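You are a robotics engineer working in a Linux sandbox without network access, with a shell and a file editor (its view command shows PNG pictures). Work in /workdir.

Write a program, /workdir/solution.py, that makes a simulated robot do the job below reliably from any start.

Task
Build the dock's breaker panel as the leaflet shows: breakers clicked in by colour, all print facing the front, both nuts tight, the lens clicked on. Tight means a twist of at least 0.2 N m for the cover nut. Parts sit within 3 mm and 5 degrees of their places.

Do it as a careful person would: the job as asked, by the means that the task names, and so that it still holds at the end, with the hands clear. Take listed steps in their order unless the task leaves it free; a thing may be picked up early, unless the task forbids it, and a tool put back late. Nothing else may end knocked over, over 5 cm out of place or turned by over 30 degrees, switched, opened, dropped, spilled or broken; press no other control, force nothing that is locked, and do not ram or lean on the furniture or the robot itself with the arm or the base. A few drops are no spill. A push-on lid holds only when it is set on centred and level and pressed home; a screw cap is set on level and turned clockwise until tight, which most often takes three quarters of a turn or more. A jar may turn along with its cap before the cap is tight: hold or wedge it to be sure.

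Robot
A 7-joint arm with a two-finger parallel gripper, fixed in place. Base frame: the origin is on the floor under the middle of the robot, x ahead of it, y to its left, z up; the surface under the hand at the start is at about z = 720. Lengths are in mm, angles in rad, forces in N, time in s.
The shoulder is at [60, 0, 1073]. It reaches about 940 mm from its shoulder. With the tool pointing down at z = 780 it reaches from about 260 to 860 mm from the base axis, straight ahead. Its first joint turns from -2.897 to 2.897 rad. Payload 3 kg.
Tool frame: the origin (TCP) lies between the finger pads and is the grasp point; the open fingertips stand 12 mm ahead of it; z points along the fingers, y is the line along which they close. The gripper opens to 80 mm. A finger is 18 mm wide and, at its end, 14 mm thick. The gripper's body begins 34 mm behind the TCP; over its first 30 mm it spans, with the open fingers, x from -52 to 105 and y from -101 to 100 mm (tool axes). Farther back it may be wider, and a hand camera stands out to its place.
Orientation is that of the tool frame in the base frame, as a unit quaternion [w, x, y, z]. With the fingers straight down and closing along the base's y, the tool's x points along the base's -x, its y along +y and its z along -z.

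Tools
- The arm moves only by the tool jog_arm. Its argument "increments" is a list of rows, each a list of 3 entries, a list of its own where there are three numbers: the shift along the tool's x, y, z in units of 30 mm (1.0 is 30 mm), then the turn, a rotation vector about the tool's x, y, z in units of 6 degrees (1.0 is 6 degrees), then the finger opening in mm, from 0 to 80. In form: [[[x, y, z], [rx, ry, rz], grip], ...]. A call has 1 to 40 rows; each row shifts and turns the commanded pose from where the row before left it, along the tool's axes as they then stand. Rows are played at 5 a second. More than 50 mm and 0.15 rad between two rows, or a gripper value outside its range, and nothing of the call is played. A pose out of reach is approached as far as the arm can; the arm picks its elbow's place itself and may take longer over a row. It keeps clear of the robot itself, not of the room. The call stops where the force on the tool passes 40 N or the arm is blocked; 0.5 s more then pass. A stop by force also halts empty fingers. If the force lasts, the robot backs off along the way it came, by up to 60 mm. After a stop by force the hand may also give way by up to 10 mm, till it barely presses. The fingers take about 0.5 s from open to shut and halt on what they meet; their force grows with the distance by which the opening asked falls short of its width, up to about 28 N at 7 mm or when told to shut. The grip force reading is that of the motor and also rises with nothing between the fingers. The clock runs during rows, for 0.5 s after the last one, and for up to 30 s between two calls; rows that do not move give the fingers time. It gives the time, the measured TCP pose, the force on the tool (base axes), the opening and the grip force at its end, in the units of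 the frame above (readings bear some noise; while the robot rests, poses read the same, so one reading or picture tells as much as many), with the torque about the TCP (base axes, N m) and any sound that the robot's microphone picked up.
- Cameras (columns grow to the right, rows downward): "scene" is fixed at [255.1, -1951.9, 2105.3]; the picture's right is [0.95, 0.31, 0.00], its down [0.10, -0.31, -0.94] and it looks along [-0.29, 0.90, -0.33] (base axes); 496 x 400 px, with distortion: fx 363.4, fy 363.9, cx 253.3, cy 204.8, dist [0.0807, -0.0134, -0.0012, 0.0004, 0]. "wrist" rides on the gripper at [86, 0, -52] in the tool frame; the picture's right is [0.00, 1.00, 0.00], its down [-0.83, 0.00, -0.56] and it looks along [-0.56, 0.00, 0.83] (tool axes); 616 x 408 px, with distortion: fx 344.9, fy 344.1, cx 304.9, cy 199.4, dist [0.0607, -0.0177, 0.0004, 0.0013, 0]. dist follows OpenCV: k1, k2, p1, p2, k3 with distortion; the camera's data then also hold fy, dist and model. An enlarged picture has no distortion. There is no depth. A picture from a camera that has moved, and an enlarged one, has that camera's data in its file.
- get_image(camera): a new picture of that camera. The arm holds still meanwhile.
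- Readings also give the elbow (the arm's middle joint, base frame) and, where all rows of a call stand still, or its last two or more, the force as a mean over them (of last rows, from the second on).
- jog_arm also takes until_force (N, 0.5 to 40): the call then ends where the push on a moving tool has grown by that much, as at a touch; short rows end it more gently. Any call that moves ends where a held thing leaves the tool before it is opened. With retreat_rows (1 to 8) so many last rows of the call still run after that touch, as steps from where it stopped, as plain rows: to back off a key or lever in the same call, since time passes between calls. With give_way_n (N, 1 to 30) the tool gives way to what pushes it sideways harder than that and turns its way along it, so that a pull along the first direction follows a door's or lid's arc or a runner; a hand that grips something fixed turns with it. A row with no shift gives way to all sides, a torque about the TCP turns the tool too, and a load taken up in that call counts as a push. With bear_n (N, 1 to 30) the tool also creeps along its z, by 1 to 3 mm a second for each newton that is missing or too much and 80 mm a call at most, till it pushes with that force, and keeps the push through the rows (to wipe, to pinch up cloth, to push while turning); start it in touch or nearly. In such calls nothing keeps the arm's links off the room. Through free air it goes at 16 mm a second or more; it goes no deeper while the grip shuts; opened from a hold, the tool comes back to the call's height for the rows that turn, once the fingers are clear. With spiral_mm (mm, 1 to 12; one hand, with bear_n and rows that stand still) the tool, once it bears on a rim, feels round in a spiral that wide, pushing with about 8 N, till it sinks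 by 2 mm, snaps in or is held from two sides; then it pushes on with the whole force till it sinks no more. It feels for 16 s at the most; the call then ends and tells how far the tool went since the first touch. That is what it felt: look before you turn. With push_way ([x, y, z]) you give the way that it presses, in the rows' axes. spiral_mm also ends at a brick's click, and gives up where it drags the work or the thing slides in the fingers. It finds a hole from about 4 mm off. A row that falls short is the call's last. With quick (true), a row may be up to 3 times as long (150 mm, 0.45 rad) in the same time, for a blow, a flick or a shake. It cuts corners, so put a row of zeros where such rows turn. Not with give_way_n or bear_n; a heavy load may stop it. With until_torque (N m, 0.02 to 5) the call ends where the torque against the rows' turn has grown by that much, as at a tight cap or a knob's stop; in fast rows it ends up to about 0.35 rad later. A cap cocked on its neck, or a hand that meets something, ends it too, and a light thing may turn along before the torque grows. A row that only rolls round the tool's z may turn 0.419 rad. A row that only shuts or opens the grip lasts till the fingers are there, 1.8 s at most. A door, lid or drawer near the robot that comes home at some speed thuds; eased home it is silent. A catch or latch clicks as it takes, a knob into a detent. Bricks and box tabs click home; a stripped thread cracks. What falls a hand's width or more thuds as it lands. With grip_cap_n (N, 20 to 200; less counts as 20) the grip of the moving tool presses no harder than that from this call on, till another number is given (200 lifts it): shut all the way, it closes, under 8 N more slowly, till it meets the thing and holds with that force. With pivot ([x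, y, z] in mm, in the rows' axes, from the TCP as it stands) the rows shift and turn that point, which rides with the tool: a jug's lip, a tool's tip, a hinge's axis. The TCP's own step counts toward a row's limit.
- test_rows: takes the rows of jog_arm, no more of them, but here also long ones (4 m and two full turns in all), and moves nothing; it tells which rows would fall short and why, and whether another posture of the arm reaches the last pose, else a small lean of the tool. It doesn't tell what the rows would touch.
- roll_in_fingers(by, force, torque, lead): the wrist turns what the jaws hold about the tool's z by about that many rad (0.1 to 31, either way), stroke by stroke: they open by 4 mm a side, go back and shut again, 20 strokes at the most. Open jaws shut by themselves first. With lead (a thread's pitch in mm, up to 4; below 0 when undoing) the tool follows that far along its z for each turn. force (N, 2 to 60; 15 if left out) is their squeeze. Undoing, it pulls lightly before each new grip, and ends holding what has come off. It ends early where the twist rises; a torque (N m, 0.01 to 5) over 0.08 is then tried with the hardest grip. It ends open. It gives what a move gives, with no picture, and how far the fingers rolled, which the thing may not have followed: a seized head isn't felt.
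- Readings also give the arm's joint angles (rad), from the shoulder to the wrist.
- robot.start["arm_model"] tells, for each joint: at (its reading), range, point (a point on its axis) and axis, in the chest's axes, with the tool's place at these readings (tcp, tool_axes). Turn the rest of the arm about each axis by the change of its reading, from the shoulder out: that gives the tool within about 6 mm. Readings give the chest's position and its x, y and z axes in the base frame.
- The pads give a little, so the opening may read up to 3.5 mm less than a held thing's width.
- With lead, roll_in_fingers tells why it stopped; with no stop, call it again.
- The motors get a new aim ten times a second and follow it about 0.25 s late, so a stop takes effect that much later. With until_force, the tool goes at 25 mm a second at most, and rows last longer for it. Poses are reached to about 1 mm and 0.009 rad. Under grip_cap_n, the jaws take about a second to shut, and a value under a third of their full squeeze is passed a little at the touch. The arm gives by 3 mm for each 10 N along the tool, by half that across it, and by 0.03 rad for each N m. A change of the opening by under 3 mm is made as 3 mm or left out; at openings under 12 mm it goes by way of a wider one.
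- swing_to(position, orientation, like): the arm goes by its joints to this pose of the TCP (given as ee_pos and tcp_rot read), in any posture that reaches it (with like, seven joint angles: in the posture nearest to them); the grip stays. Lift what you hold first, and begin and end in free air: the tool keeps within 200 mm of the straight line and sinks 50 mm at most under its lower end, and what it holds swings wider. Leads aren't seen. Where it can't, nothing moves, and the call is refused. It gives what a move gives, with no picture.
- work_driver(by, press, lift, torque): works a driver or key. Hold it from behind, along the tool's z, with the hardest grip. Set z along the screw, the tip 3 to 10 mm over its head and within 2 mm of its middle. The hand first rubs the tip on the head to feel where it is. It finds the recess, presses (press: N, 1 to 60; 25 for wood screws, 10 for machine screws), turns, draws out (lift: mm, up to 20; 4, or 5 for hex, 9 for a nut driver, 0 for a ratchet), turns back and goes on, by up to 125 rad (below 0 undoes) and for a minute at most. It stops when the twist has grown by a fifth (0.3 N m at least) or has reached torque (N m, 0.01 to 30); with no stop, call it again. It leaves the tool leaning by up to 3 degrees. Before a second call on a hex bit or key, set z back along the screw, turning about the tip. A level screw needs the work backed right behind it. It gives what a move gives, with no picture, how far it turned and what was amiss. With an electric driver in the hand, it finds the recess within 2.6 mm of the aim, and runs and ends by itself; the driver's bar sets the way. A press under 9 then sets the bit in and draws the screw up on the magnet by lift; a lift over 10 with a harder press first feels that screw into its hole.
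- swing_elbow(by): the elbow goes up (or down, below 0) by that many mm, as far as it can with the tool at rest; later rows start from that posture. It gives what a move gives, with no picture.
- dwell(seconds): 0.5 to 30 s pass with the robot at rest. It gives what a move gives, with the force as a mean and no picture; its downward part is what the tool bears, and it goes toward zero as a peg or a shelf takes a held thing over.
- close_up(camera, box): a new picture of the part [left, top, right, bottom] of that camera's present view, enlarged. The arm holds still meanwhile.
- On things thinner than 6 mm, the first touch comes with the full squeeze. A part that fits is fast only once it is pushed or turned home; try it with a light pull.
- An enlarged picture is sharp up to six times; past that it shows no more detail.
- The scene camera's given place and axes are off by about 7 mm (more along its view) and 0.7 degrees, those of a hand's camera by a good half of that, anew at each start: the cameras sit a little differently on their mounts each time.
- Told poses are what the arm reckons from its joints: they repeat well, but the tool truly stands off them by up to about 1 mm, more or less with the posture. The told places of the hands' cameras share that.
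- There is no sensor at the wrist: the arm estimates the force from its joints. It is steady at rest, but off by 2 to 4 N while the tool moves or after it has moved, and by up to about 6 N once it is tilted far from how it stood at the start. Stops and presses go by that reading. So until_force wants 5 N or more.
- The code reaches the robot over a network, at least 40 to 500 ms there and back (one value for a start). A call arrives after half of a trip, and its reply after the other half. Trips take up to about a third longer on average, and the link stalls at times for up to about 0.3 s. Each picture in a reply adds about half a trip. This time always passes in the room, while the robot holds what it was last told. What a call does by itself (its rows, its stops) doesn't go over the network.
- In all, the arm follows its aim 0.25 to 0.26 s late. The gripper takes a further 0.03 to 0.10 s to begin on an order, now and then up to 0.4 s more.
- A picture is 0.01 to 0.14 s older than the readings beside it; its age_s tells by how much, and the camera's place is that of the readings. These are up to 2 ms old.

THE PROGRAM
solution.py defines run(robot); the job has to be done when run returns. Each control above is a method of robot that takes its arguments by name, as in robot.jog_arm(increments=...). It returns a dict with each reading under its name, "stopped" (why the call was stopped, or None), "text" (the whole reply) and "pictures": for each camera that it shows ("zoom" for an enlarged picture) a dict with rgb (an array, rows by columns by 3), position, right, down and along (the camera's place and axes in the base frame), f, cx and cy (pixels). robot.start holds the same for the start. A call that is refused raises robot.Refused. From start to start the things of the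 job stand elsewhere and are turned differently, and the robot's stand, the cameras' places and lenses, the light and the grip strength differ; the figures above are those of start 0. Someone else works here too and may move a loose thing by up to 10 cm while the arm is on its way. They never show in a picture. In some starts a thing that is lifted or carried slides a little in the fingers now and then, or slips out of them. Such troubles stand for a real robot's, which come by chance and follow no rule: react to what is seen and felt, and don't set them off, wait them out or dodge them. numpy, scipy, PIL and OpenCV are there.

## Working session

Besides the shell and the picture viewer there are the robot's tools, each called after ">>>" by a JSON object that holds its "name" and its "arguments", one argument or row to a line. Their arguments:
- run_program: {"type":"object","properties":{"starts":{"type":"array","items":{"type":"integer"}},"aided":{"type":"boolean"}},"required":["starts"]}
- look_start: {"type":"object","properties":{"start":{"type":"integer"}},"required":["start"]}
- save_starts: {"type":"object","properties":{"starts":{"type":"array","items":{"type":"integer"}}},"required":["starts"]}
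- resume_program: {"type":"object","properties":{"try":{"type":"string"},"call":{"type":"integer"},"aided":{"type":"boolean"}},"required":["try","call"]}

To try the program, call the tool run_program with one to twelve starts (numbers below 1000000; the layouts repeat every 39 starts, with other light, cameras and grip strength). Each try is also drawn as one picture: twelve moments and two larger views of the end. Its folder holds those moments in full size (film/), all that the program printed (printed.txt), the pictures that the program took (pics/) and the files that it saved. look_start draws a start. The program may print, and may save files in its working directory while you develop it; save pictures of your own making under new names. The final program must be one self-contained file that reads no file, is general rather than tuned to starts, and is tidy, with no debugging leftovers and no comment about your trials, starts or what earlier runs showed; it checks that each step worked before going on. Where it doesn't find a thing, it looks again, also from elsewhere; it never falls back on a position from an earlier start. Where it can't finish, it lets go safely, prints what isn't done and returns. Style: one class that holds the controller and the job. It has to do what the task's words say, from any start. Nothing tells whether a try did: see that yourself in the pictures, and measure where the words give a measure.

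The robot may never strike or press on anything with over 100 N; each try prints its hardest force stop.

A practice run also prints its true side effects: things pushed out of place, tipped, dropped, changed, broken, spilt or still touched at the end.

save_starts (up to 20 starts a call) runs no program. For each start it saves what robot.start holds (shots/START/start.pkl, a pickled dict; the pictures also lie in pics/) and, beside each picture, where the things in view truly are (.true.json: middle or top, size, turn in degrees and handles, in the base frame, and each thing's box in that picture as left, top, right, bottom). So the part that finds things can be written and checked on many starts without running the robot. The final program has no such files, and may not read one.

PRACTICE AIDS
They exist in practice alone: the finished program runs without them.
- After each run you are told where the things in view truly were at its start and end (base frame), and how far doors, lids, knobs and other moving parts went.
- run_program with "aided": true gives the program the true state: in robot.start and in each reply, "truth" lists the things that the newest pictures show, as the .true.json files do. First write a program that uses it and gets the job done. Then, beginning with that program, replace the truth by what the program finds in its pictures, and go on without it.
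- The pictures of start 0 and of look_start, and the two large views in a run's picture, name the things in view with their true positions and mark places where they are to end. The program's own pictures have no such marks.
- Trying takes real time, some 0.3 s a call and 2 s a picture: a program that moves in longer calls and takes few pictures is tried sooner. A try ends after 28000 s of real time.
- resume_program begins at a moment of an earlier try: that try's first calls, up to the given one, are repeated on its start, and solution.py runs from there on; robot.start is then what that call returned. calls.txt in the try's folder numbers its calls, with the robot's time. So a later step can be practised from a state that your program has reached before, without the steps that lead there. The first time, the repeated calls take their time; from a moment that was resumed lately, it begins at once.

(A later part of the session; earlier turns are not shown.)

```bash
cd /workdir && sed -n 420,1000p solution.py
```

```text
    return case @ part.seat @ alike(part)[::3 if part.period < 90 else 1]


def turns_to_stand(part, frame):
    twins = frame @ np.r_[alike(part), [turn('z', 180)]]
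    return min(2, max(part.rests, key=lambda item: (twins[:, 2, :3] @ item[0][2, :3]).max())[1])


# ----------------------------------------------------------------- vision

# Paints as log(red / green), log(blue / green) and log(brightness): middle and spread.
PAINTS = {
    'red': ((1.05, -0.15, 4.8), (0.30, 0.22, 0.7)),
    'yellow': ((0.15, -1.25, 5.1), (0.14, 0.40, 0.7)),
    'blue': ((-0.55, 0.65, 4.8), (0.28, 0.25, 0.7)),
    'green': ((-0.62, -0.45, 4.7), (0.22, 0.18, 0.7)),
    'orange': ((0.60, -1.10, 5.3), (0.18, 0.45, 0.6)),
    'copper': ((0.46, -0.38, 5.1), (0.20, 0.18, 0.6)),
    'brass': ((0.22, -0.72, 5.1), (0.15, 0.24, 0.6)),
    'steel': ((0.07, -0.05, 5.0), (0.08, 0.11, 0.5)),
    'white': ((0.03, -0.04, 5.3), (0.07, 0.08, 0.3)),
    'grey': ((0.00, 0.00, 4.9), (0.06, 0.08, 0.45)),
    'dark': ((0.02, 0.00, 3.6), (0.13, 0.14, 0.5)),
    'wood': ((0.18, -0.29, 5.0), (0.07, 0.09, 0.5)),
    'table': ((-0.14, -0.07, 4.7), (0.06, 0.07, 0.5)),
}
PAINT_INDEX = {paint: k for k, paint in enumerate(PAINTS)}

View = namedtuple('View', 'told focal centre colours image clear paints grain')
Sighting = namedtuple('Sighting', 'view points planes weights')
Aspect = namedtuple('Aspect', 'side spots layers edges tangents')
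TRIES = 200000
SIDES = unit(np.array([way for way in np.ndindex(5, 5, 5) if {0, 4} & set(way)]) - 2.0)


def make_view(picture, distance, cast):
    """Prepares a picture of things at about that distance, taken with that colour cast.

    clear marks the pixels that count, paints tells how much each
    pixel looks like each paint, and grain gives the way that edges run.
    """
    axes = np.array([picture[name] for name in ('right', 'down', 'along')]).T
    rgb = np.asarray(picture['rgb'], np.float32)[..., :3]
    image = cv2.GaussianBlur(16 * np.sqrt(rgb + 4), (0, 0), 0.8)
    logs = np.log(cv2.GaussianBlur(rgb, (0, 0), 0.8) + 10)
    colours = np.dstack([logs[..., 0] - logs[..., 1], logs[..., 2] - logs[..., 1], logs.max(2)])
    likeness = np.dstack([
        np.exp(-0.5 * np.square((colours - np.float32(np.add(middle, cast))) / np.float32(spread)).sum(2))
        for middle, spread in PAINTS.values()])
    paints = likeness / (likeness + likeness[..., -2:].sum(2, keepdims=True) + 0.06)
    dy, dx = np.gradient(image, axis=(0, 1))
    grain = np.dstack([(dy * dy - dx * dx).sum(2), -2 * (dx * dy).sum(2)])
    grain /= (dx * dx + dy * dy).sum(2, keepdims=True) + 25
    blur = max(1.0, 1.2 * picture['f'] / distance)
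    return View(pose(picture['position'], Rotation.from_matrix(axes).as_matrix()), float(picture['f']),
                np.float32([picture['cx'], picture['cy']]), colours, image,
                np.pad(np.ones(np.subtract(rgb.shape[:2], 4), np.uint8), 2), paints,
                cv2.GaussianBlur(grain, (0, 0), blur) * max(1.0, 0.7 * blur))


def mask_out(view, corners, margin):
    """Marks a convex body, given in the camera's frame, as hiding what lies behind it."""
    around = margin * np.array([[1, 0, 0], [-1, 0, 0], [0, 1, 0], [0, -1, 0]])
    outline = pixels(view, (corners[:, None] + around).reshape(-1, 3))
    cv2.fillConvexPoly(view.clear, cv2.convexHull(np.int32(np.clip(outline, -9000, 9000))), 0)


def pixels(view, points):
    """Where points, given in the camera's frame, show in the picture."""
    return points[..., :2] * (view.focal / np.maximum(points[..., 2:], 1)) + view.centre


def lookup(image, places, *layer):
    rows = np.clip(places[..., 1] + 0.5, 0, image.shape[0] - 1).astype(np.intp)
    columns = np.clip(places[..., 0] + 0.5, 0, image.shape[1] - 1).astype(np.intp)
    return image[(rows, columns, *layer)]


def nearest_edges(view, places, normals, reach):
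    """The offset along each normal to a clear edge nearby, and how clear it is (0 to 1)."""
    offsets = np.arange(-int(reach) - 3, int(reach) + 4)
    line = places[:, None] + offsets[:, None] * normals[:, None]
    across = (normals[:, ::-1] * (1, -1))[:, None]
    profile = sum(cv2.remap(view.image, np.float32(line + side * across), None, cv2.INTER_LINEAR,
                            borderMode=cv2.BORDER_REPLICATE) for side in (-1.5, 0, 1.5)) / 3
    slope = np.linalg.norm(profile[:, 2:] - profile[:, :-2], axis=2) / 2
    before, here, after, offsets = slope[:, :-2], slope[:, 1:-1], slope[:, 2:], offsets[2:-2]
    clarity = np.where((here >= before) & (here > after) & (here > 1.5), here / (here + 4), 0)
    best = np.arange(len(places)), (clarity * np.exp(-(offsets / reach) ** 2)).argmax(1)
    bend = np.minimum((before - 2 * here + after)[best], -1e-3)
    return offsets[best[1]] + np.clip((before - after)[best] / (2 * bend), -1, 1), clarity[best]


def in_sight(view, mount, form, frame, points, others):
    """Which points of a shape neither it, nor the fingers, nor other things hide."""
    camera = view.told @ mount
    seen = lookup(view.clear, pixels(view, carry(inverse(camera) @ frame, points))) > 0
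    for other, place in [(form, frame), *others]:
        local = inverse(place)
        seen[seen] = ~hidden(other.solids, carry(local @ frame, points[seen]), (local @ camera)[:3, 3])
    return seen


def edges_in_sight(view, mount, form, frame, others):
    eye = (inverse(frame) @ view.told @ mount)[:3, 3]
    facing = np.einsum('nfk,nk->nf', form.flanks, eye - form.edges)
    return (facing.prod(1) <= 0) & in_sight(view, mount, form, frame, form.edges, others)


def sight(view, mount, form, frame, shown, reach):
    """Matches a shape's edges to the picture's: each point should lie in a plane through the eye."""
    local = inverse(view.told @ mount) @ frame
    points = form.edges[shown]
    if not len(points):
        return Sighting(view, points, points, np.zeros(0))
    seen = carry(local, points)
    places = pixels(view, seen)
    along = unit(pixels(view, carry(local, points + 0.1 * form.tangents[shown])) - places)
    normals = along[:, ::-1] * (1, -1)
    reach = max(1.5, reach * view.focal / np.median(seen[:, 2]))
    offsets, clarity = nearest_edges(view, places, normals, reach)
    rays = (places + offsets[:, None] * normals - view.centre) / view.focal
    return Sighting(view, points, unit(np.c_[normals, -(normals * rays).sum(1)]), clarity)


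def misses(sighting, mount, frame):
    return (carry(inverse(sighting.view.told @ mount) @ frame, sighting.points) * sighting.planes).sum(1)


def adjust(sightings, mount, frame, axes, play, moved, scale):
    """One robust least-squares step of a thing's pose and of the camera's mount.

    The thing shifts along and turns about the given axes; play holds how far
    each of the twelve values may be off (mm and degrees), moved their steps so far.
    """
    stiffness = (np.maximum(play, 1e-4) * np.tile(np.repeat([1, np.pi / 180], 3), 2)) ** -2.0
    matrix, pull = np.diag(stiffness), stiffness * moved
    for sighting in sightings:
        camera, planes = sighting.view.told @ mount, sighting.planes
        miss = misses(sighting, mount, frame)
        turned = planes @ (inverse(axes) @ camera)[:3, :3].T
        slopes = np.c_[turned, np.cross(carry(inverse(axes) @ frame, sighting.points), turned), -planes,
                       -np.cross(carry(inverse(camera) @ frame, sighting.points), planes)]
        weights = sighting.weights / (1 + (miss / scale) ** 2) * 1000 / max(len(miss), 100)
        matrix += slopes.T @ (slopes * weights[:, None])
        pull += slopes.T @ (miss * weights)
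    step = -np.linalg.solve(matrix, pull)
    return mount @ nudge(step[6:]), axes @ nudge(step[:6]) @ inverse(axes) @ frame, moved + step


def fit(views, mount, form, frame, play, reaches, others=(), axes=None):
    """Draws a shape onto the edges in the pictures, looking for them ever nearer."""
    if axes is None:
        axes = pose(carry(frame, form.corners).mean(0))
    play, moved = np.r_[play, np.zeros(12 - len(play))], np.zeros(12)
    for k, reach in enumerate(reaches):
        if k in (0, len(reaches) - 2):
            shown = [edges_in_sight(view, mount, form, frame, others) for view in views]
        sightings = [sight(view, mount, form, frame, mask, reach) for view, mask in zip(views, shown)]
        for _ in range(2):
            mount, frame, moved = adjust(sightings, mount, frame, axes, play, moved, reach / 4)
    return frame, mount


def runs_along(view, places, along):
    """How well the picture's edges at some places run along some unit vectors, from -1 to 1."""
    grain, x, y = lookup(view.grain, places), along[..., 0], along[..., 1]
    return grain[..., 0] * (x * x - y * y) + grain[..., 1] * 2 * x * y


def edge_matches(view, mount, form, frame, others):
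    """For each edge point in sight: the axis that it runs along, its weight, and how well it is matched."""
    local, shown = inverse(view.told @ mount) @ frame, edges_in_sight(view, mount, form, frame, others)
    points, tangents = form.edges[shown], form.tangents[shown]
    sighting, places = sight(view, mount, form, frame, shown, 1), pixels(view, carry(local, points))
    along = unit(pixels(view, carry(local, points + 0.1 * tangents)) - places)
    slack = max(0.5, 0.8 * local[2, 3] / view.focal)
    match = (np.minimum(1.5 * sighting.weights, 1) * np.exp(-(misses(sighting, mount, frame) / slack) ** 2)
             * np.clip(runs_along(view, places, along) + 0.6, 0, 1))
    end_on = (tangents * unit(inverse(local)[:3, 3] - points)).sum(1)
    return np.abs(tangents).argmax(1), 1 - end_on ** 2, match


def paint_matches(view, mount, form, frame, others):
    """For each spot in sight: its paint, its weight, and how well it is matched."""
    local = inverse(view.told @ mount) @ frame
    shown = (unit(inverse(local)[:3, 3] - form.spots) * form.normals).sum(1) > 0.25
    shown[shown] = in_sight(view, mount, form, frame, form.spots[shown], others)
    layers = np.array([PAINT_INDEX[paint] for paint in form.paints[shown]], int)
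    return (layers, 0.2 + np.maximum(form.normals[shown] @ frame[2, :3], 0),
            lookup(view.paints, pixels(view, carry(local, form.spots[shown])), layers))


def agreement(views, mount, form, frame, others=()):
    """How well the pictures bear out a shape's edges and paints at a pose, from 0 to 1.

    Both are averaged in groups, so that small features tell beside large ones.
    """
    score = 1.0
    for matches, power in ((edge_matches, 1), (paint_matches, 0.5)):
        groups, weights, values = map(np.concatenate, zip(
            *(matches(view, mount, form, frame, others) for view in views)))
        if len(groups) < 25 * power:
            return 0.0
        sizes = np.bincount(groups, weights)
        means = (np.bincount(groups, weights * values) + 0.1 * sizes + 0.2) / (1.1 * sizes + 1)
        score *= np.exp(power * np.average(np.log(means), weights=np.sqrt(sizes)))
    return score


def without(view, mount, things):
    """A view in which the pixels of known things don't count."""
    view = view._replace(clear=view.clear.copy())
    for form, frame in things:
        mask_out(view, carry(inverse(view.told @ mount) @ frame, form.corners), 0)
    return view


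def unexplained(view, mount, board, things):
    """A view in which the paints and edges of known things, and all behind the board, count less."""
    camera, (rows, columns) = inverse(board) @ view.told @ mount, np.indices(view.clear.shape)
    rays = np.dstack([(np.dstack([columns, rows]) - view.centre) / view.focal, np.ones_like(rows)])
    unknown = np.uint8(rays @ camera[:3, :3].T @ (0, camera[2, 3], LEAFLET_Y - camera[1, 3]) < 0)
    odds = view.paints / (1 - view.paints) * unknown[..., None]
    known, things = np.zeros((len(PAINTS), *unknown.shape), np.uint8), [(BOARD, board), *things]
    for k, (form, frame) in enumerate(things):
        local, others = inverse(view.told @ mount) @ frame, things[:k] + things[k + 1:]
        shown = in_sight(view, mount, form, frame, form.spots, others)
        radius = int(4.5 * view.focal / max(local[2, 3], 100))
        for paint, place in zip(form.paints[shown], np.int32(pixels(view, carry(local, form.spots[shown])))):
            cv2.circle(known[PAINT_INDEX[paint]], place.tolist(), radius, 1, -1)
        strokes = form.edges[:, None] + form.tangents[:, None] * [[-2], [2]]
        shown = edges_in_sight(view, mount, form, frame, others)
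        cv2.polylines(unknown, np.int32(pixels(view, carry(local, strokes[shown]))), False, 0, 5)
    paints = odds / (odds + 1 + (odds * np.moveaxis(known, 0, 2)).sum(2, keepdims=True))
    return view._replace(paints=paints, grain=view.grain * unknown[..., None])


def evenly(mask, count):
    indices = np.flatnonzero(mask)
    return np.random.default_rng(0).permutation(indices)[:count]


def aspect(form, side):
    """Some of the spots and edge points of a shape that show from a side."""
    shown = (form.normals @ side > 0.3) & ~hidden(form.solids, form.spots, 1e4 * side)
    spots = np.concatenate([evenly(shown & (form.paints == paint), 2 + int(np.sqrt(count)))
                            for paint, count in zip(*np.unique(form.paints[shown], return_counts=True))])
    edges = evenly((np.abs(form.tangents @ side) < 0.8) & ((form.flanks @ side).prod(1) <= 0)
                   & ~hidden(form.solids, form.edges, 1e4 * side), 60)
    return Aspect(side, np.float32(form.spots[spots]), [PAINT_INDEX[paint] for paint in form.paints[spots]],
                  np.float32(form.edges[edges]), np.float32(form.tangents[edges]))


def rough_scores(views, mount, aspects, frames):
    """A quick score of many poses, from the paints and edges of the aspect that faces each view."""
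    sums, sides = np.zeros((4, len(frames))), np.array([one.side for one in aspects])
    for view in views:
        local, size = np.float32(inverse(view.told @ mount) @ frames), np.array(view.clear.shape[::-1])
        near = (np.abs(pixels(view, local[:, :3, 3]) / size - 0.5) < 0.6).all(1)
        facing = (local[:, None, :3, 3] @ local[:, :3, :3])[:, 0] @ sides.T
        facing = np.where(near, facing.argmin(1), -1)
        for k, one in enumerate(aspects):
            some = np.flatnonzero(facing == k)
            places = pixels(view, carry(local[some], one.spots))
            clear = lookup(view.clear, places)
            sums[:2, some] += (clear * lookup(view.paints, places, one.layers)).mean(1), clear.mean(1)
            places = pixels(view, carry(local[some], one.edges))
            along = unit(pixels(view, carry(local[some], one.edges + one.tangents)) - places)
            clear = lookup(view.clear, places)
            sums[2:, some] += (clear * runs_along(view, places, along)).mean(1), clear.mean(1)
    return sums[0] / (sums[1] + 0.2) * (0.25 + sums[2] / (sums[3] + 0.2))


def likeness_at(views, mount, paint, points):
    """How much the views make it seem that a paint is at each point."""
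    sums = np.zeros((2, len(points)))
    for view in views:
< truncated lines 279-314 >
...est[2, :3])]
    points = ground + lying[2, 3] * UP
    likeness = likeness_at(views, mount, part.paint, points)
    points = points[evenly(likeness > max(0.12, 0.4 * likeness.max(initial=0)), 500)]
    if not len(points):
        return []
    step = min(15.0, 800 / np.ptp(part.shape.corners[:, :2], axis=0).max())
    period = part.period if rest is UPRIGHT else 360
    yaws = np.array([turn('z', yaw) @ rest for yaw in np.arange(0, period, step)])
    frames = pose(points[:, None], yaws[:, :3, :3]).reshape(-1, 4, 4)
    return swarm(part, frames, lambda frames: rough_scores(views, mount, aspects, frames), level=True)


def tumbles_over(views, mount, part, ground, chart, hint):
    """A few likely poses of a part that lies anyhow over the ground points, most likely near the hint."""
    random, aspects = np.random.default_rng(0), [aspect(part.shape, side) for side in SIDES]
    points = np.concatenate([ground + height * UP for height in range(4, 75, 5)])
    points = points[points[:, 2] < height_at(chart, points, WIDE) + 35]
    odds = likeness_at(views, mount, part.paint, points) ** 4 + 1e-9
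    turns = Rotation.random(TRIES, random_state=0).as_matrix()
    turns = turns[turns[:, 2, 2] > (-1 if len(part.rests) > 1 else 0.9)]
    frames = pose(random.choice(points, TRIES, p=odds / odds.sum()), random.choice(turns, TRIES))
    if hint is not None:
        odds *= np.exp(-np.linalg.norm((points - (hint @ shift(*part.patch))[:3, 3])[:, :2], axis=1) / 10)
        turns = Rotation.from_rotvec(random.normal(0, 0.35, (TRIES, 3))).as_matrix() @ hint[:3, :3]
        frames = np.r_[frames, pose(random.choice(points, TRIES, p=odds / odds.sum()), turns)]
    found = swarm(part, frames, lambda frames: rough_scores(views, mount, aspects, frames)
                  * bearable(chart, part.shape, frames), level=False)
    middle = shift(*middle_of(part.shape, UPRIGHT))
    rolls = [middle @ turn('x', roll) @ inverse(middle) for roll in (0, 90, 180, 270)]
    return [frame @ roll for frame in found for roll in rolls] if len(part.rests) > 1 else found


def bearable(chart, form, frames):
    """How well poses agree with the map, from 0 to 1: things neither sink into others nor float."""
    some = evenly(form.normals[:, 2] > -0.5, 60)
    points = carry(np.float32(frames), np.float32(form.spots[some] - 3 * form.normals[some]))
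    sunk = (points[..., 2] + 2 < height_at(chart, points)).mean(-1)
    afloat = (points[..., 2] - height_at(chart, points, ROOMY)).min(-1)
    return np.exp(-3 * np.maximum(sunk - 0.05, 0) - np.maximum(afloat - 8, 0) / 15)


# How far a fit may shift (mm) and turn (degrees) a thing, and how well a find must score.
LEVEL, LEANING = (9, 9, 0.3, 0.2, 0.2, 20), (9, 9, 6, 12, 12, 20)
GONE, FAINT, FOUND, SURE, PLAIN = 0.18, 0.25, 0.32, 0.45, 0.55


def best_of(finds):
    return max(finds, key=lambda find: find[0], default=(0.0, None))


def settle(views, mount, part, frame, others, chart):
    """Fits a resting part, level or leaning and either way round. Gives its score and pose.

    A lean is hardly believed where the map shows nothing to lean on.
    """
    form = part.shape
    level, _ = fit(views, mount, form, frame, LEVEL, (4, 3, 2, 1.2, 0.8), others)
    leaning, _ = fit(views, mount, form, level, LEANING, (4, 3, 3, 2, 2, 1.2, 0.8), others)
    even = chart and np.ptp(height_at(chart, carry(level, form.spots), ROOMY)) < 1
    _, frame = best_of([(agreement(views, mount, form, level, others), level),
                        ((0.7 if even else 0.9) * agreement(views, mount, form, leaning, others), leaning)])
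    twins = [fit(views, mount, form, frame @ turn('z', flip), LEVEL, (1.2, 0.8), others)[0]
             for flip in (0, 180)[:1 + (part.period == 360)]]
    return best_of((agreement(views, mount, form, twin, others), twin) for twin in twins)


def shows_underside(views, mount, part, frame, others):
    """Whether near views show that what seems the top of a nut or the lens is its underside.

    A nut's collar breaks the even shade along its radii, and the hollow of the lens is darker than its rim.
    """
    top, contrasts = part.shape.corners[:, 2].max(), [0.0]
    rings = np.array([drum(radius, 0, top, part.paint, sides=24).high for radius in range(5, 11)])
    for view in views:
        local = inverse(view.told @ mount) @ frame
        seen = np.all([in_sight(view, mount, part.shape, frame, rings[k], others) for k in (0, -1)], 0)
        shades = lookup(view.colours, pixels(view, carry(local, rings[:, seen & (local[2, 3] < 280)])), 2)
        contrasts += list(shades[-1] - shades[0] if part.paint == 'orange' else 2 * np.ptp(shades, axis=0))
    return np.median(contrasts) > 0.25


def settle_round(views, mount, part, frame, others, chart):
    """Fits a nut or the lens either way up. A lens on its side is given a level x."""
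    ends = UPRIGHT, shift(z=part.shape.corners[:, 2].max()) @ UPSIDE_DOWN
    down, up = sorted((settle(views, mount, part, frame @ end, others, chart) for end in ends),
                      key=lambda find: find[1][2, 2])
    if tilt_of(up[1]) < 30:
        return down if shows_underside(views, mount, part, up[1], others) else up
    score, frame = best_of([up, down])
    roll = np.degrees(np.arctan2(-frame[2, 0], frame[2, 1])) if part.paint == 'orange' else 0
    return score, frame @ turn('z', roll)


def locate(views, mount, part, ground, others=(), chart=None, hint=None, anyhow=False):
    """The best score and pose of a part that rests on the ground points, or lies anyhow over them.

    A part more likely stands than lies. A single view hardly tells that it has turned over since the hint.
    """
    def weighed(frame):
        fitting = settle_round if part.period < 90 and len(views) > 1 else settle
        score, frame = fitting(views, mount, part, frame, others, chart)
        return score * (bearable(chart, part.shape, frame) if chart else 1), frame

    def merit(find):
        expected, turns = hint is not None and find is finds[0], turns_to_stand(part, find[1])
        if hint is not None and len(views) == 1:
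            turns = 4 * (turns != turns_to_stand(part, hint))
        return find[0] * 1.1 ** expected * 0.87 ** turns

    def best_few(frames, play):
        frames = [fit(views, mount, part.shape, frame, play, (4, 2.5, 1.5), others)[0] for frame in frames]
        frames.sort(key=lambda frame: -agreement(views, mount, part.shape, frame, others)
                    * (bearable(chart, part.shape, frame) if chart else 1))
        return [weighed(frame) for frame in frames[:2]]

    finds = [] if hint is None else [weighed(hint)]
    if best_of(finds)[0] > PLAIN:
        return finds[0]
    if anyhow:
        unknown = [unexplained(view, mount, chart.frame, others) for view in views]
        finds += best_few(tumbles_over(unknown, mount, part, ground, chart, hint), LEANING)
        for steps in np.random.default_rng(0).normal(0, [1.5] * 3 + [0.12] * 3, (2, 16, 6)):
            patch = max(finds, key=merit)[1] @ shift(*part.patch)
            finds += best_few(patch @ nudge(steps) @ inverse(shift(*part.patch)), LEANING)
        return max(finds, key=merit)
    unknown = [without(view, mount, others) for view in views]
    for rest, _ in part.rests:
        finds += best_few(rests_on(unknown, mount, part, ground, rest), LEVEL if chart else LEANING)
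        if max(map(merit, finds), default=0) > (PLAIN if rest is UPRIGHT else SURE):
            break
    return max(finds, key=merit, default=(0.0, None))


def locate_held(view, mount, part, tool, held, others):
    """The score and the pose in the tool's frame of a part that may have slid in the fingers.

    A swivel between the pads hardly shows, so it counts only where it fits much better.
    """
    finds, pads = [], tool @ shift(z=4)
    slides = [shift(x, 0, z) @ turn('y', angle) for z in (0, 5, 10) for x in (0, -6, 6)
              for angle in (0, -12, 12)]
    for slide, swivel in [(slides[0], 0.1)] + [(slide, 2) for slide in slides]:
        play = (2, 1, 2, 0.2, swivel, 0.3 if part.period > 90 else 0.1)
        frame, _ = fit([view], mount, part.shape, pads @ slide @ inverse(pads) @ tool @ held, play,
                       (3, 2, 1.2, 0.8, 0.5), others, pads)
        finds.append((agreement([view], mount, part.shape, frame, others), inverse(tool) @ frame))
        if len(finds) == 2 and best_of(finds)[0] > SURE:
            break
    return finds[0] if finds[0][0] > 0.8 * best_of(finds)[0] else best_of(finds)


def calibrate(views, form, frames):
    """The camera's mount and a thing's pose, from the poses that it seems to have in each view."""
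    mount, frame, moved = np.eye(4), frames[0], np.zeros(12)
    sightings = [sight(view, mount, form, own, edges_in_sight(view, mount, form, own, ()), 1)
                 for view, own in zip(views, frames)]
    play = np.array([30, 30, 8, 1, 1, 10, 8, 8, 8, 1, 1, 1])
    for scale in (20, 10, 3, 1, 0.5):
        mount, frame, moved = adjust(sightings, mount, frame, pose(frame[:3, 3]), play, moved, scale)
    level = shift(*frame[:2, 3], BOARD_Z) @ turn('z', yaw_of(frame))
    return fit(views, mount, form, level, (9, 9, 0.3, 0.05, 0.05, 5, 8, 8, 8, 1, 1, 1),
               (2, 1.5, 1, 0.8, 0.6))


def grid(frame, left, right, front, back, spacing):
    """Points over a rectangle in a frame's level plane."""
    x, y = np.meshgrid(np.arange(left, right, spacing), np.arange(front, back, spacing))
    return carry(frame, np.c_[x.ravel(), y.ravel(), np.zeros(x.size)])


def colour_cast(views, mount, form, frame):
    """The tint that the light and the camera give to the grey of a shape."""
    grey, tints = form.spots[(form.paints == 'grey') & (form.normals[:, 2] > 0.9)], []
    for view in views:
        shown = grey[in_sight(view, mount, form, frame, grey, ())]
        tints += list(lookup(view.colours, pixels(view, carry(inverse(view.told @ mount) @ frame, shown))))
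    return np.median(tints, 0) * (1, 1, 0)


# -------------------------------------------------------------------- arm

Arm = namedtuple('Arm', 'at limits points axes tool')


def make_arm(start):
    model, chest = start['arm_model'], pose(start['chest position'], np.array(start['chest axes']).T)
    tool = pose(model['tcp'], Rotation.from_matrix(np.array(model['tool_axes']).T).as_matrix())
    return Arm(np.array(model['at']), np.array(model['range']), carry(chest, np.array(model['point'])),
               unit(np.array(model['axis']) @ chest[:3, :3].T), chest @ tool)


def links(arm, joints):
    """For each row of joint angles: the tool's pose, and each joint's point and axis."""
    frames, points, axes = np.tile(np.eye(4), (len(joints), 1, 1)), [], []
    for angles, point, axis in zip((joints - arm.at).T, arm.points, arm.axes):
        points.append(carry(frames, point[None])[:, 0])
        axes.append(frames[:, :3, :3] @ axis)
        turns = Rotation.from_rotvec(np.outer(angles, axis)).as_matrix()
        frames = frames @ pose(point - turns @ point, turns)
    return frames @ arm.tool, np.stack(points, 1), np.stack(axes, 1)


def postures(arm, tools):
    """Elbow-up joint angles for tool poses, and how far each is from a limit (rad; -1 out of reach)."""
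    wrists = tools[:, :3, 3] - 210 * tools[:, :3, 2] - arm.points[0]
    middle, free = np.degrees(arm.limits[6].mean()), [0, 1, 3, 4, 5, 6]
    joints = np.tile([0, 0.3, 0, 1.9, 0, 1, 0], (len(tools), 1))
    joints[:, 0] = np.arctan2(wrists[:, 1], wrists[:, 0])
    joints[:, 6] = joints[:, 0] - np.arctan2(-tools[:, 0, 1], tools[:, 1, 1])
    for _ in range(20):
        now, points, axes = links(arm, joints)
        twist = Rotation.from_matrix(tools[:, :3, :3] @ np.swapaxes(now[:, :3, :3], 1, 2))
        miss = np.c_[tools[:, :3, 3] - now[:, :3, 3], 300 * twist.as_rotvec()]
        slopes = np.concatenate([np.cross(axes, now[:, None, :3, 3] - points), 300 * axes], 2)[:, free]
        step = np.linalg.solve(slopes @ np.swapaxes(slopes, 1, 2) + 200 * np.eye(6),
                               slopes @ miss[..., None])[..., 0]
        joints[:, free] += step / np.maximum(1, np.abs(step).max(1, keepdims=True) / 0.4)
    joints[:, 6] = np.radians(wrap(np.degrees(joints[:, 6]), middle))
    room = np.c_[joints - arm.limits[:, 0], arm.limits[:, 1] - joints, joints[:, [3, 5]] - (0.55, 0.1)]
    return joints, np.where(np.linalg.norm(miss, axis=1) < 1, room.min(1), -1)


def rows_between(start, end, opening, stride=30.0, degrees=7.5):
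    """Rows for jog_arm that lead the tool straight from one pose to another."""
    twist = Rotation.from_matrix(start[:3, :3].T @ end[:3, :3]).as_rotvec(degrees=True)
    way = start[:3, :3].T @ (end[:3, 3] - start[:3, 3])
    count = int(np.ceil(max(np.linalg.norm(way) / stride, np.linalg.norm(twist) / degrees, 1)))
    turned = Rotation.from_rotvec(np.outer(np.arange(count) / count, twist), degrees=True)
    return [[list(step / count / 30), list(twist / count / 6), float(opening)]
            for step in turned.inv().apply(way).reshape(-1, 3)]


# --------------------------------------------------------------- planning

REACH = np.array([640, 480])
SPOTS = [(x, y) for y in (-175, -200) for x in range(-400, 401, 80)]

# A map holds the height of whatever stands at each millimetre of the board's frame, in layers
# that leave ever more room round things.
Map = namedtuple('Map', 'frame layers')
MARGINS = SNUG, FAIR, ROOMY, WIDE = 0, 2, 5, 15


def make_map(board, things, leaflet_y=LEAFLET_Y):
    """The map of the table, the board, things (shape, pose) on them, and the leaflet behind them all."""
    for form, frame in things:
        corners = carry(inverse(board) @ frame, form.corners)
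        leaflet_y = corners[corners[:, 0] < 70, 1].max(initial=leaflet_y)
    x, y = np.meshgrid(*(np.arange(-far, far + 1, dtype=np.float32) for far in REACH))
    leaflet, unseen = (x < 70) * np.clip(1.5 * (y - leaflet_y), 0, 280), 150 * (np.abs(x) > 540)
    heights = np.float32(TABLE_Z + leaflet + unseen)
    for form, frame in [(BOARD, board), *things]:
        local = shift(z=BOARD_Z) @ inverse(board) @ frame
        for body in form.solids:
            corners = carry(local, np.r_[body.low, body.high])
            cells = np.int32(np.round(corners[:, :2] + REACH))
            low, high = np.clip([cells.min(0), cells.max(0) + 1], 0, 2 * REACH)
            window, top = np.s_[low[1]:high[1], low[0]:high[0]], corners[:, 2].max()
            for a, b, c, d in (body.planes * (1, 1, 1, -1)) @ inverse(local):
                if 0.3 < c < 0.9999:
                    top = np.minimum(top, -(a * x[window] + b * y[window] + d) / c)
            if (high > low).all():
                outline = cv2.convexHull(np.int32(cells - low))
                inside = cv2.fillConvexPoly(np.zeros_like(x[window]), outline, 1)
                heights[window] = np.maximum(heights[window], inside * top)
    return Map(board, {margin: cv2.dilate(heights, np.ones((2 * margin + 1,) * 2, np.uint8))
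                       for margin in MARGINS})
```

```bash
cd /workdir/runs; for s in 302 304 305; do ls 032_start$s/pics | grep -v json | tail -8 | tr '\n' ' '; echo; tail -30 032_start$s/calls.txt | tr '\n' ';'; echo; done; awk '{ $1="";$2="";$3=""; print}' 032_start302/calls.txt | sort | uniq -c
```

```text
540_zoom.png 544_zoom.png 548_zoom.png 567_zoom.png 570_zoom.png 578_zoom.png 582_zoom.png 592_zoom.png 
509 1246.4 s jog_arm;510 1266.1 s roll_in_fingers;511 1267.8 s jog_arm;512 1269.3 s jog_arm;513 1269.8 s close_up;514 1274.1 s swing_to;515 1275.4 s jog_arm;516 1275.9 s close_up;517 1277.8 s jog_arm;518 1280.0 s jog_arm;519 1281.5 s jog_arm;520 1282.9 s jog_arm;521 1284.6 s jog_arm;522 1286.2 s jog_arm;523 1288.2 s swing_to;524 1288.7 s close_up;525 1290.8 s jog_arm;526 1293.1 s jog_arm;527 1294.2 s jog_arm;528 1294.6 s close_up;529 1296.6 s jog_arm;530 1298.0 s jog_arm;531 1300.4 s jog_arm;532 1303.0 s jog_arm;533 1304.5 s jog_arm;534 1306.1 s jog_arm;535 1307.6 s jog_arm;536 1309.2 s jog_arm;537 1309.7 s close_up;538 1311.6 s jog_arm;
711_zoom.png 715_zoom.png 719_zoom.png 738_zoom.png 741_zoom.png 749_zoom.png 753_zoom.png 762_zoom.png 
681 1599.5 s jog_arm;682 1611.2 s roll_in_fingers;683 1612.5 s jog_arm;684 1613.8 s jog_arm;685 1613.9 s close_up;686 1622.6 s swing_to;687 1623.5 s jog_arm;688 1623.6 s close_up;689 1625.2 s jog_arm;690 1627.1 s jog_arm;691 1628.4 s jog_arm;692 1629.5 s jog_arm;693 1630.8 s jog_arm;694 1632.0 s jog_arm;695 1635.0 s swing_to;696 1635.1 s close_up;697 1637.0 s jog_arm;698 1639.1 s jog_arm;699 1639.9 s jog_arm;700 1640.1 s close_up;701 1641.9 s jog_arm;702 1643.2 s jog_arm;703 1644.8 s jog_arm;704 1647.1 s jog_arm;705 1648.3 s jog_arm;706 1649.9 s jog_arm;707 1651.2 s jog_arm;708 1652.4 s jog_arm;709 1652.6 s close_up;710 1654.4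 s jog_arm;
507_zoom.png 511_zoom.png 515_zoom.png 535_zoom.png 538_zoom.png 546_zoom.png 550_zoom.png 560_zoom.png 
482 1114.0 s roll_in_fingers;483 1115.5 s jog_arm;484 1116.7 s jog_arm;485 1116.8 s close_up;486 1120.2 s swing_to;487 1121.1 s jog_arm;488 1121.2 s close_up;489 1122.8 s jog_arm;490 1124.6 s jog_arm;491 1125.8 s jog_arm;492 1127.2 s jog_arm;493 1128.4 s jog_arm;494 1129.6 s jog_arm;495 1131.6 s swing_to;496 1131.8 s close_up;497 1133.4 s jog_arm;498 1135.5 s jog_arm;499 1136.4 s jog_arm;500 1136.5 s close_up;501 1138.2 s jog_arm;502 1139.2 s jog_arm;503 1141.4 s jog_arm;504 1143.6 s jog_arm;505 1146.2 s jog_arm;506 1147.4 s jog_arm;507 1148.5 s jog_arm;508 1149.9 s jog_arm;509 1151.1 s jog_arm;510 1151.2 s close_up;511 1152.8 s jog_arm;
    103    close_up
    351    jog_arm
     10    roll_in_fingers
     74    swing_to
```

```bash
cd /workdir && sed -n 1000,1330p solution.py
```

```text
                       for margin in MARGINS})


def height_at(chart, points, margin=SNUG):
    local = inverse(chart.frame)
    return lookup(chart.layers[margin], points[..., :2] @ local[:2, :2].T + local[:2, 3] + REACH)


def outline_points(solids, spacing):
    form = shape(solids, spacing)
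    return np.float32(np.r_[form.edges, form.spots, form.corners])


FINGER_POINTS = outline_points(finger_solids(0.01), 3.5)
HAND_POINTS = outline_points(hand_solids(), 7)


def hand_points(opening):
    spread = np.outer(np.sign(FINGER_POINTS[:, 1]), (0, opening / 2, 0))
    return np.float32(np.r_[FINGER_POINTS + spread, HAND_POINTS])


def headroom(chart, frames, points, margin):
    """For each pose: how far the points that ride with it stay above the map."""
    def least(some):
        placed = carry(np.float32(some), np.float32(points))
        return (placed[..., 2] - height_at(chart, placed, margin)).min(-1)

    return least(frames) if frames.ndim == 2 else in_batches(least, frames, 100)


def hand_costs(chart, tools, openings):
    """What speaks against the open hand at each of these poses; infinite where it doesn't fit."""
    costs = np.where((tools[:, 2, 2] < -0.5) & (np.abs(tools[:, 2, 1]) < 0.4), tilt_of(tools) / 15, np.inf)
    for opening in np.unique(openings):
        some, points = np.isfinite(costs) & (openings == opening), hand_points(opening)
        fair, roomy = (headroom(chart, tools[some], points, margin) for margin in (FAIR, ROOMY))
        costs[some] += np.where(fair > 1.5, 0.5 * np.maximum(3 - fair, 0) + 1.0 * (roomy < 1.5), np.inf)
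    return costs


def grasp_costs(chart, arm, tools, openings):
    costs = hand_costs(chart, tools, openings)
    some = np.isfinite(costs)
    costs[some] += reach_costs(arm, tools[some]) + reach_costs(arm, shift(z=100) @ tools[some])
    return costs


def reach_costs(arm, tools):
    if not len(tools):
        return np.zeros(0)
    room = postures(arm, tools)[1]
    return np.where(room > 0.08, 5 * np.maximum(0.3 - room, 0), np.inf)


def seat_costs(chart, arm, tools, widths):
    """What speaks against the shut hand at each of these poses in the case."""
    room = np.array([headroom(chart, tool, hand_points(width), SNUG) for tool, width in zip(tools, widths)])
    costs = tilt_of(tools) / 10 + reach_costs(arm, tools) + reach_costs(arm, shift(z=80) @ tools)
    return np.where(room > 0.5, costs, np.inf)


# A move takes a part to a goal. Its kind is 'seat' (into the case), 'rest' (onto a spot of the
# table) or, for a part that none of its grasps reaches, 'fish' or 'drag'.
Move = namedtuple('Move', 'pick hold opening width goal kind')
# A load is a part in the fingers: its pose in the tool's frame, and the pose it was taken from.
Load = namedtuple('Load', 'name held width origin')


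def plan(arm, board, things, case, part, frame, whims=0.0, wider=0, under=3):
    """The next move that brings a part nearer to its seat with one of its grasps, or None.

    whims shuffle the ranking of the grasps; wider adds to their opening, and below 0 lets the fingers
    pass close by things; a rest on the way must take under so many quarter turns to stand up.
    """
    chart, bare = make_map(board, [*things, (part.shape, frame)]), make_map(board, things)
    grasps = part.grasps._replace(openings=np.minimum(part.grasps.openings + wider, 80))
    if wider < 0:
        chart.layers[FAIR] = chart.layers[SNUG]
    costs = grasps.costs + whims + grasp_costs(chart, arm, frame @ grasps.picks, grasps.openings)
    moves = []
    usable = np.flatnonzero(np.isfinite(costs) & grasps.seating)
    for seat in seats_of(part, case) if len(usable) else []:
        totals = costs[usable] + seat_costs(bare, arm, seat @ grasps.holds[usable], grasps.widths[usable])
        best = usable[totals.argmin()]
        moves.append((totals.min(), Move(*(field[best] for field in grasps[:4]), seat, 'seat')))
    total, move = min(moves, key=lambda item: item[0], default=(np.inf, None))
    if np.isfinite(total):
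        return move
    for turns in range(under):
        rests = [rest @ flip for rest, count in part.rests if count == turns
                 for flip in (np.eye(4), turn('z', 180))[:1 + (turns == 1)]]
        moves = set_downs(arm, bare, part, frame, rests, grasps._replace(costs=costs))
        for move in moves:
            if plan(arm, board, things, case, part, move.goal, under=turns):
                return move
        if moves and 0 < turns < turns_to_stand(part, frame):
            return moves[0]
    return None


def table_spots(board):
    return np.array([board @ shift(*spot, TABLE_Z - BOARD_Z) @ turn('z', yaw)
                     for spot in SPOTS for yaw in range(0, 360, 30)])


def set_downs(arm, chart, part, frame, rests, grasps):
    """Moves that put a part on a free spot of the table in one of the given ways, the best first."""
    spots = table_spots(chart.frame)
    spot_costs = 3 * np.minimum(*(reach_costs(arm, spots @ shift(z=30) @ FINGERS_DOWN @ turn('z', flip))
                                  for flip in (0, 180)))
    spot_costs += distances(spots, frame) / 1000
    usable, found = np.flatnonzero(np.isfinite(grasps.costs)), []
    for rest in rests:
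        goals = spots @ resting(part.shape, rest)
        free = headroom(chart, goals, part.shape.edges, WIDE) > -1
        alone = chart.frame @ shift(0, -320, TABLE_Z - BOARD_Z) @ resting(part.shape, rest)
        costs = grasps.costs[usable] + hand_costs(make_map(chart.frame, [(part.shape, alone)]),
                                                  alone @ grasps.holds[usable], grasps.openings[usable])
        for k in np.argsort(costs)[:min(6, np.isfinite(costs).sum())]:
            pick, hold, opening, width = (field[usable[k]] for field in grasps[:4])
            totals = costs[k] + spot_costs[free] + grasp_costs(chart, arm, goals[free] @ hold,
                                                               np.full(free.sum(), opening))
            found += [(total, Move(pick, hold, opening, width, goal, 'rest'))
                      for total, goal in zip(totals, goals[free]) if np.isfinite(total)]
    moves = []
    for _, move in sorted(found, key=lambda item: item[0]):
        if all(gap_between(move.goal, other.goal)[1] > 10 for other in moves):
            moves.append(move)
    return moves


def random_hands(part, frame, random):
    """Tool poses at random spots of a part, pointing roughly down."""
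    turns = Rotation.from_euler('ZYX', random.normal(0, (400, 15, 6), (4000, 3)), degrees=True)
    places = random.choice(carry(frame, part.shape.spots), len(turns))
    return pose(places + np.outer(random.random(len(turns)), 10 * UP), turns.as_matrix()) @ FINGERS_DOWN


def plan_fishing(arm, board, things, part, frame, random):
    """A move that pinches a part anyhow, where the fingers find room, and lays it on a free spot."""
    chart, bare = make_map(board, [*things, (part.shape, frame)]), make_map(board, things)
    chart.layers[FAIR] = chart.layers[SNUG]
    local = inverse(random_hands(part, frame, random)) @ frame
    x, y, z = np.moveaxis(carry(local, part.shape.spots), 2, 0)
    between, facing = (np.abs(x) < 9) & (z < 12), local[:, 1, :3] @ part.shape.normals.T
    ends, square = {}, 1.0
    for side in (-1, 1):
        ends[side] = np.where(between, side * y, -99).max(1)
        touched = between & (np.abs(z - 1) < 9) & (side * y > ends[side][:, None] - 2)
        square = np.minimum(square, (side * facing * touched).sum(1) / (touched.sum(1) + 1))
    picks = inverse(local) @ pose(np.outer(ends[1] - ends[-1], (0, 0.5, 0)))
    openings = 2 * np.ceil((ends[1] + ends[-1]) / 2) + 4
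    costs = np.linalg.norm(picks[:, :3, 3] - middle_of(part.shape, UPRIGHT), axis=1) / 15 - 15 * square
    usable = np.flatnonzero((square > 0.5) & (openings <= 80))
    costs = costs[usable] + grasp_costs(chart, arm, frame @ picks[usable], openings[usable])
    if not np.isfinite(costs).any():
        return None
    pick, opening = picks[usable[costs.argmin()]], openings[usable[costs.argmin()]]
    points = np.r_[part.shape.edges, carry(pick, hand_points(opening))]
    goals = table_spots(board) @ resting(part.shape, pose(axes=frame[:3, :3]))
    goals = shift(z=TABLE_Z - carry(goals[0], points)[:, 2].min()) @ goals
    costs = reach_costs(arm, goals @ pick) + distances(goals, frame) / 300 + random.random(len(goals))
    costs[headroom(bare, goals, points, WIDE) < -1] = np.inf
    return Move(pick, pick, opening, 12, goals[costs.argmin()], 'fish') if costs.min() < np.inf else None


def plan_drag(arm, board, things, part, frame, random):
    """A move in which the shut fingers bear on a part and drag it a little toward more room."""
    chart, bare = make_map(board, [*things, (part.shape, frame)]), make_map(board, things)
    tools, points = random_hands(part, frame, random), hand_points(0)
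    tools[:, 2, 3] -= headroom(chart, tools, points, SNUG)
    ways = pose(25 * unit(random.normal(size=(len(tools), 3)) * (1, 1, 0)))
    costs = tilt_of(tools) / 30 + distances(tools, pose(middle_of(part.shape, frame))) / 30
    for share, margin, weight in ((0, SNUG, 0), (0.3, SNUG, 30), (0.6, SNUG, 20), (1, WIDE, 10)):
        step = pose(share * ways[:, :3, 3])
        spots = carry(step @ frame, part.shape.spots[::5])
        costs += weight * (height_at(bare, spots, margin) > spots[..., 2] + 2).mean(1)
        costs[headroom(bare, step @ tools, points, FAIR) < 3] = np.inf
    best = np.argsort(costs)[:200]
    costs = costs[best] + reach_costs(arm, tools[best]) + reach_costs(arm, shift(z=100) @ tools[best])
    pick, goal = inverse(frame) @ tools[best[costs.argmin()]], ways[best[costs.argmin()]] @ frame
    return Move(pick, pick, 0, 0, goal, 'drag') if costs.min() < np.inf else None


# ---------------------------------------------------------------- the job

HOVER = 80.0
TIGHT = 0.2
SURVEY = [(-290, 0), (-150, -90), (-150, 90), (70, -40), (280, -20)]


def expect(condition, mishap):
    if not condition:
        raise InterruptedError(mishap)


class PanelBuilder:
    """Drives the robot and builds the panel.

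    A mishap that can be mended raises InterruptedError, and the part's step is
    begun anew from what is then known. A step that can't be done raises RuntimeError.
    """

    def __init__(self, robot):
        self.robot, self.arm, self.parts = robot, make_arm(robot.start), make_parts()
        self.to_do = [name for name in self.parts if name != 'case']
        self.board = None
        self.places = {}  # the poses of the case and of the loose parts
        self.doubts = {}  # the things that have to be looked for, each with its likeliest pose
        self.load = None  # what the fingers hold
        self.mount, self.cast = np.eye(4), np.array([0.05, -0.06, 0])
        self.asked, self.snapped, self.random = 80.0, False, np.random.default_rng(0)
        self.read(robot.start)

    # ---- moving

    def read(self, reply):
        """Takes in the readings, notices a slip, and tells why the call was stopped."""
        self.reply, self.opening = reply, reply['opening']
        self.tool = pose(reply['ee_pos'], Rotation.from_quat(np.roll(reply['tcp_rot'], -1)).as_matrix())
        self.snapped |= 'snap' in str(reply.get('heard'))
        if self.load and self.opening < self.load.width - 5:
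            self.doubts[self.load.name], self.load = self.tool @ self.load.held, None
            self.asked = max(self.opening, 12.0)
            raise InterruptedError('it slipped out of the fingers')
        return reply.get('stopped')

    def move(self, target, stride=25, **options):
        rows = rows_between(self.tool, target, self.asked, stride)
        return self.read(self.robot.jog_arm(increments=rows, **options))

    def feel(self, target, force=8, stride=5):
        """Moves slowly to a pose and tells whether it got there; a touch ends the move."""
        for _ in range(4):
            before = self.tool
            self.move(target, stride, until_force=force)
            if gap_between(self.tool, target)[0] < 2:
                return True
            if gap_between(self.tool, before)[0] < 2:
                break
        return False

    def rise(self):
        if self.tool[2, 3] < BOARD_Z + HOVER + 20:
            above = self.tool
            self.move(shift(z=18) @ above, 6)
            self.move(shift(z=HOVER) @ above)

    def stand(self, rows, **options):
        still = [[0, 0, 0], [0, 0, 0], self.asked]
        return self.read(self.robot.jog_arm(increments=[still] * rows, **options))

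    def press(self, force, rows, **options):
        """Pushes straight down."""
        return self.stand(rows, bear_n=force, push_way=list(-self.tool[2, :3]), **options)

    def grip(self, opening):
        self.asked = float(opening)
        self.stand(1)

    def swing(self, target, joints):
        orientation = np.roll(Rotation.from_matrix(target[:3, :3]).as_quat(), 1)
        self.read(self.robot.swing_to(position=list(target[:3, 3]), orientation=list(orientation),
                                      like=list(joints)))
        expect(gap_between(self.tool, target)[0] < 20, 'the arm was held up')

    def travel(self, target):
        """Goes to a pose in free air: up as far as the map demands, across by the joints, and down."""
        points = hand_points(max(self.opening, self.asked))
        if self.load:
            points = np.r_[points, carry(self.load.held, self.parts[self.load.name].shape.edges)]
        chart = self.board is not None and make_map(self.board, self.things())
        for level in range(810, 1050, 15):
            ends = np.array([shift(z=max(0, level - end[2, 3])) @ end for end in (self.tool, target)])
            first, last = postures(self.arm, ends)[0]
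            way = np.linspace(first, last, 31)
            if not chart or headroom(chart, links(self.arm, way)[0], points, WIDE).min() > 20:
                break
        if level > self.tool[2, 3] + 1:
            self.move(ends[0])
        try:
            self.swing(ends[1], last)
        except self.robot.Refused:
            for joints in way[6::6]:
                self.swing(links(self.arm, joints[None])[0][0], joints)
        if level > target[2, 3] + 1:
            self.move(target)

    # ---- looking

    def things(self, *apart_from):
        """The shapes and poses of all that is known to stand on the table."""
        return [(self.parts[name].shape, frame) for name, frame in self.places.items()
                if name not in apart_from]

    def look(self, distance):
        rows, columns = self.robot.start['pictures']['wrist']['rgb'].shape[:2]
        picture = self.robot.close_up(camera='wrist', box=[0, 0, columns, rows])['pictures']['zoom']
        view = make_view(picture, distance, self.cast)
        hand = inverse(view.told @ self.mount) @ self.tool
        for body in finger_solids(self.opening):
            mask_out(view, carry(hand, np.r_[body.low, body.high]), 1.0 if self.load else 3.0)
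        return view

    def look_at(self, point, distance, elevation, heading):
        """A view of a point from as near to that way as the arm can hold the camera."""
        bearing = np.degrees(np.arctan2(point[1], point[0]))
        ways = sorted(((around, up) for around in range(-120, 240, 15) for up in range(50, 105, 5)),
                      key=lambda way: abs(wrap(way[0] - heading)) / 30 + abs(way[1] - elevation) / 4)
        tools = np.array([shift(*point) @ turn('z', bearing + around) @ turn('y', up - 55.8) @ FINGERS_DOWN
                          @ pose(axes=CAMERA[:3, :3]) @ shift(z=-distance) @ inverse(CAMERA)
                          for around, up in ways])
        usable = postures(self.arm, tools)[1] > 0.2
        if self.board is not None:
            usable &= headroom(make_map(self.board, self.things()), tools, hand_points(80), WIDE) > 30
        if self.asked < 80:
            self.grip(80)
        if usable.any():
            self.travel(tools[usable.argmax()])
        return self.look(distance)

    def survey(self, elevation=90, heading=150):
        return [self.look_at((self.board @ shift(*at))[:3, 3], 370, elevation, heading) for at in SURVEY]

    def find_case(self):
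        """Looks round for the case, then calibrates the camera on it. Gives views of the board."""
        part = self.parts['case']
        for bearing in (15, 50, -20, 85, -55, 15):
            middle = turn('z', bearing) @ shift(640, 0, BOARD_Z)
            view = self.look_at(middle[:3, 3], 520, 75, 0)
```

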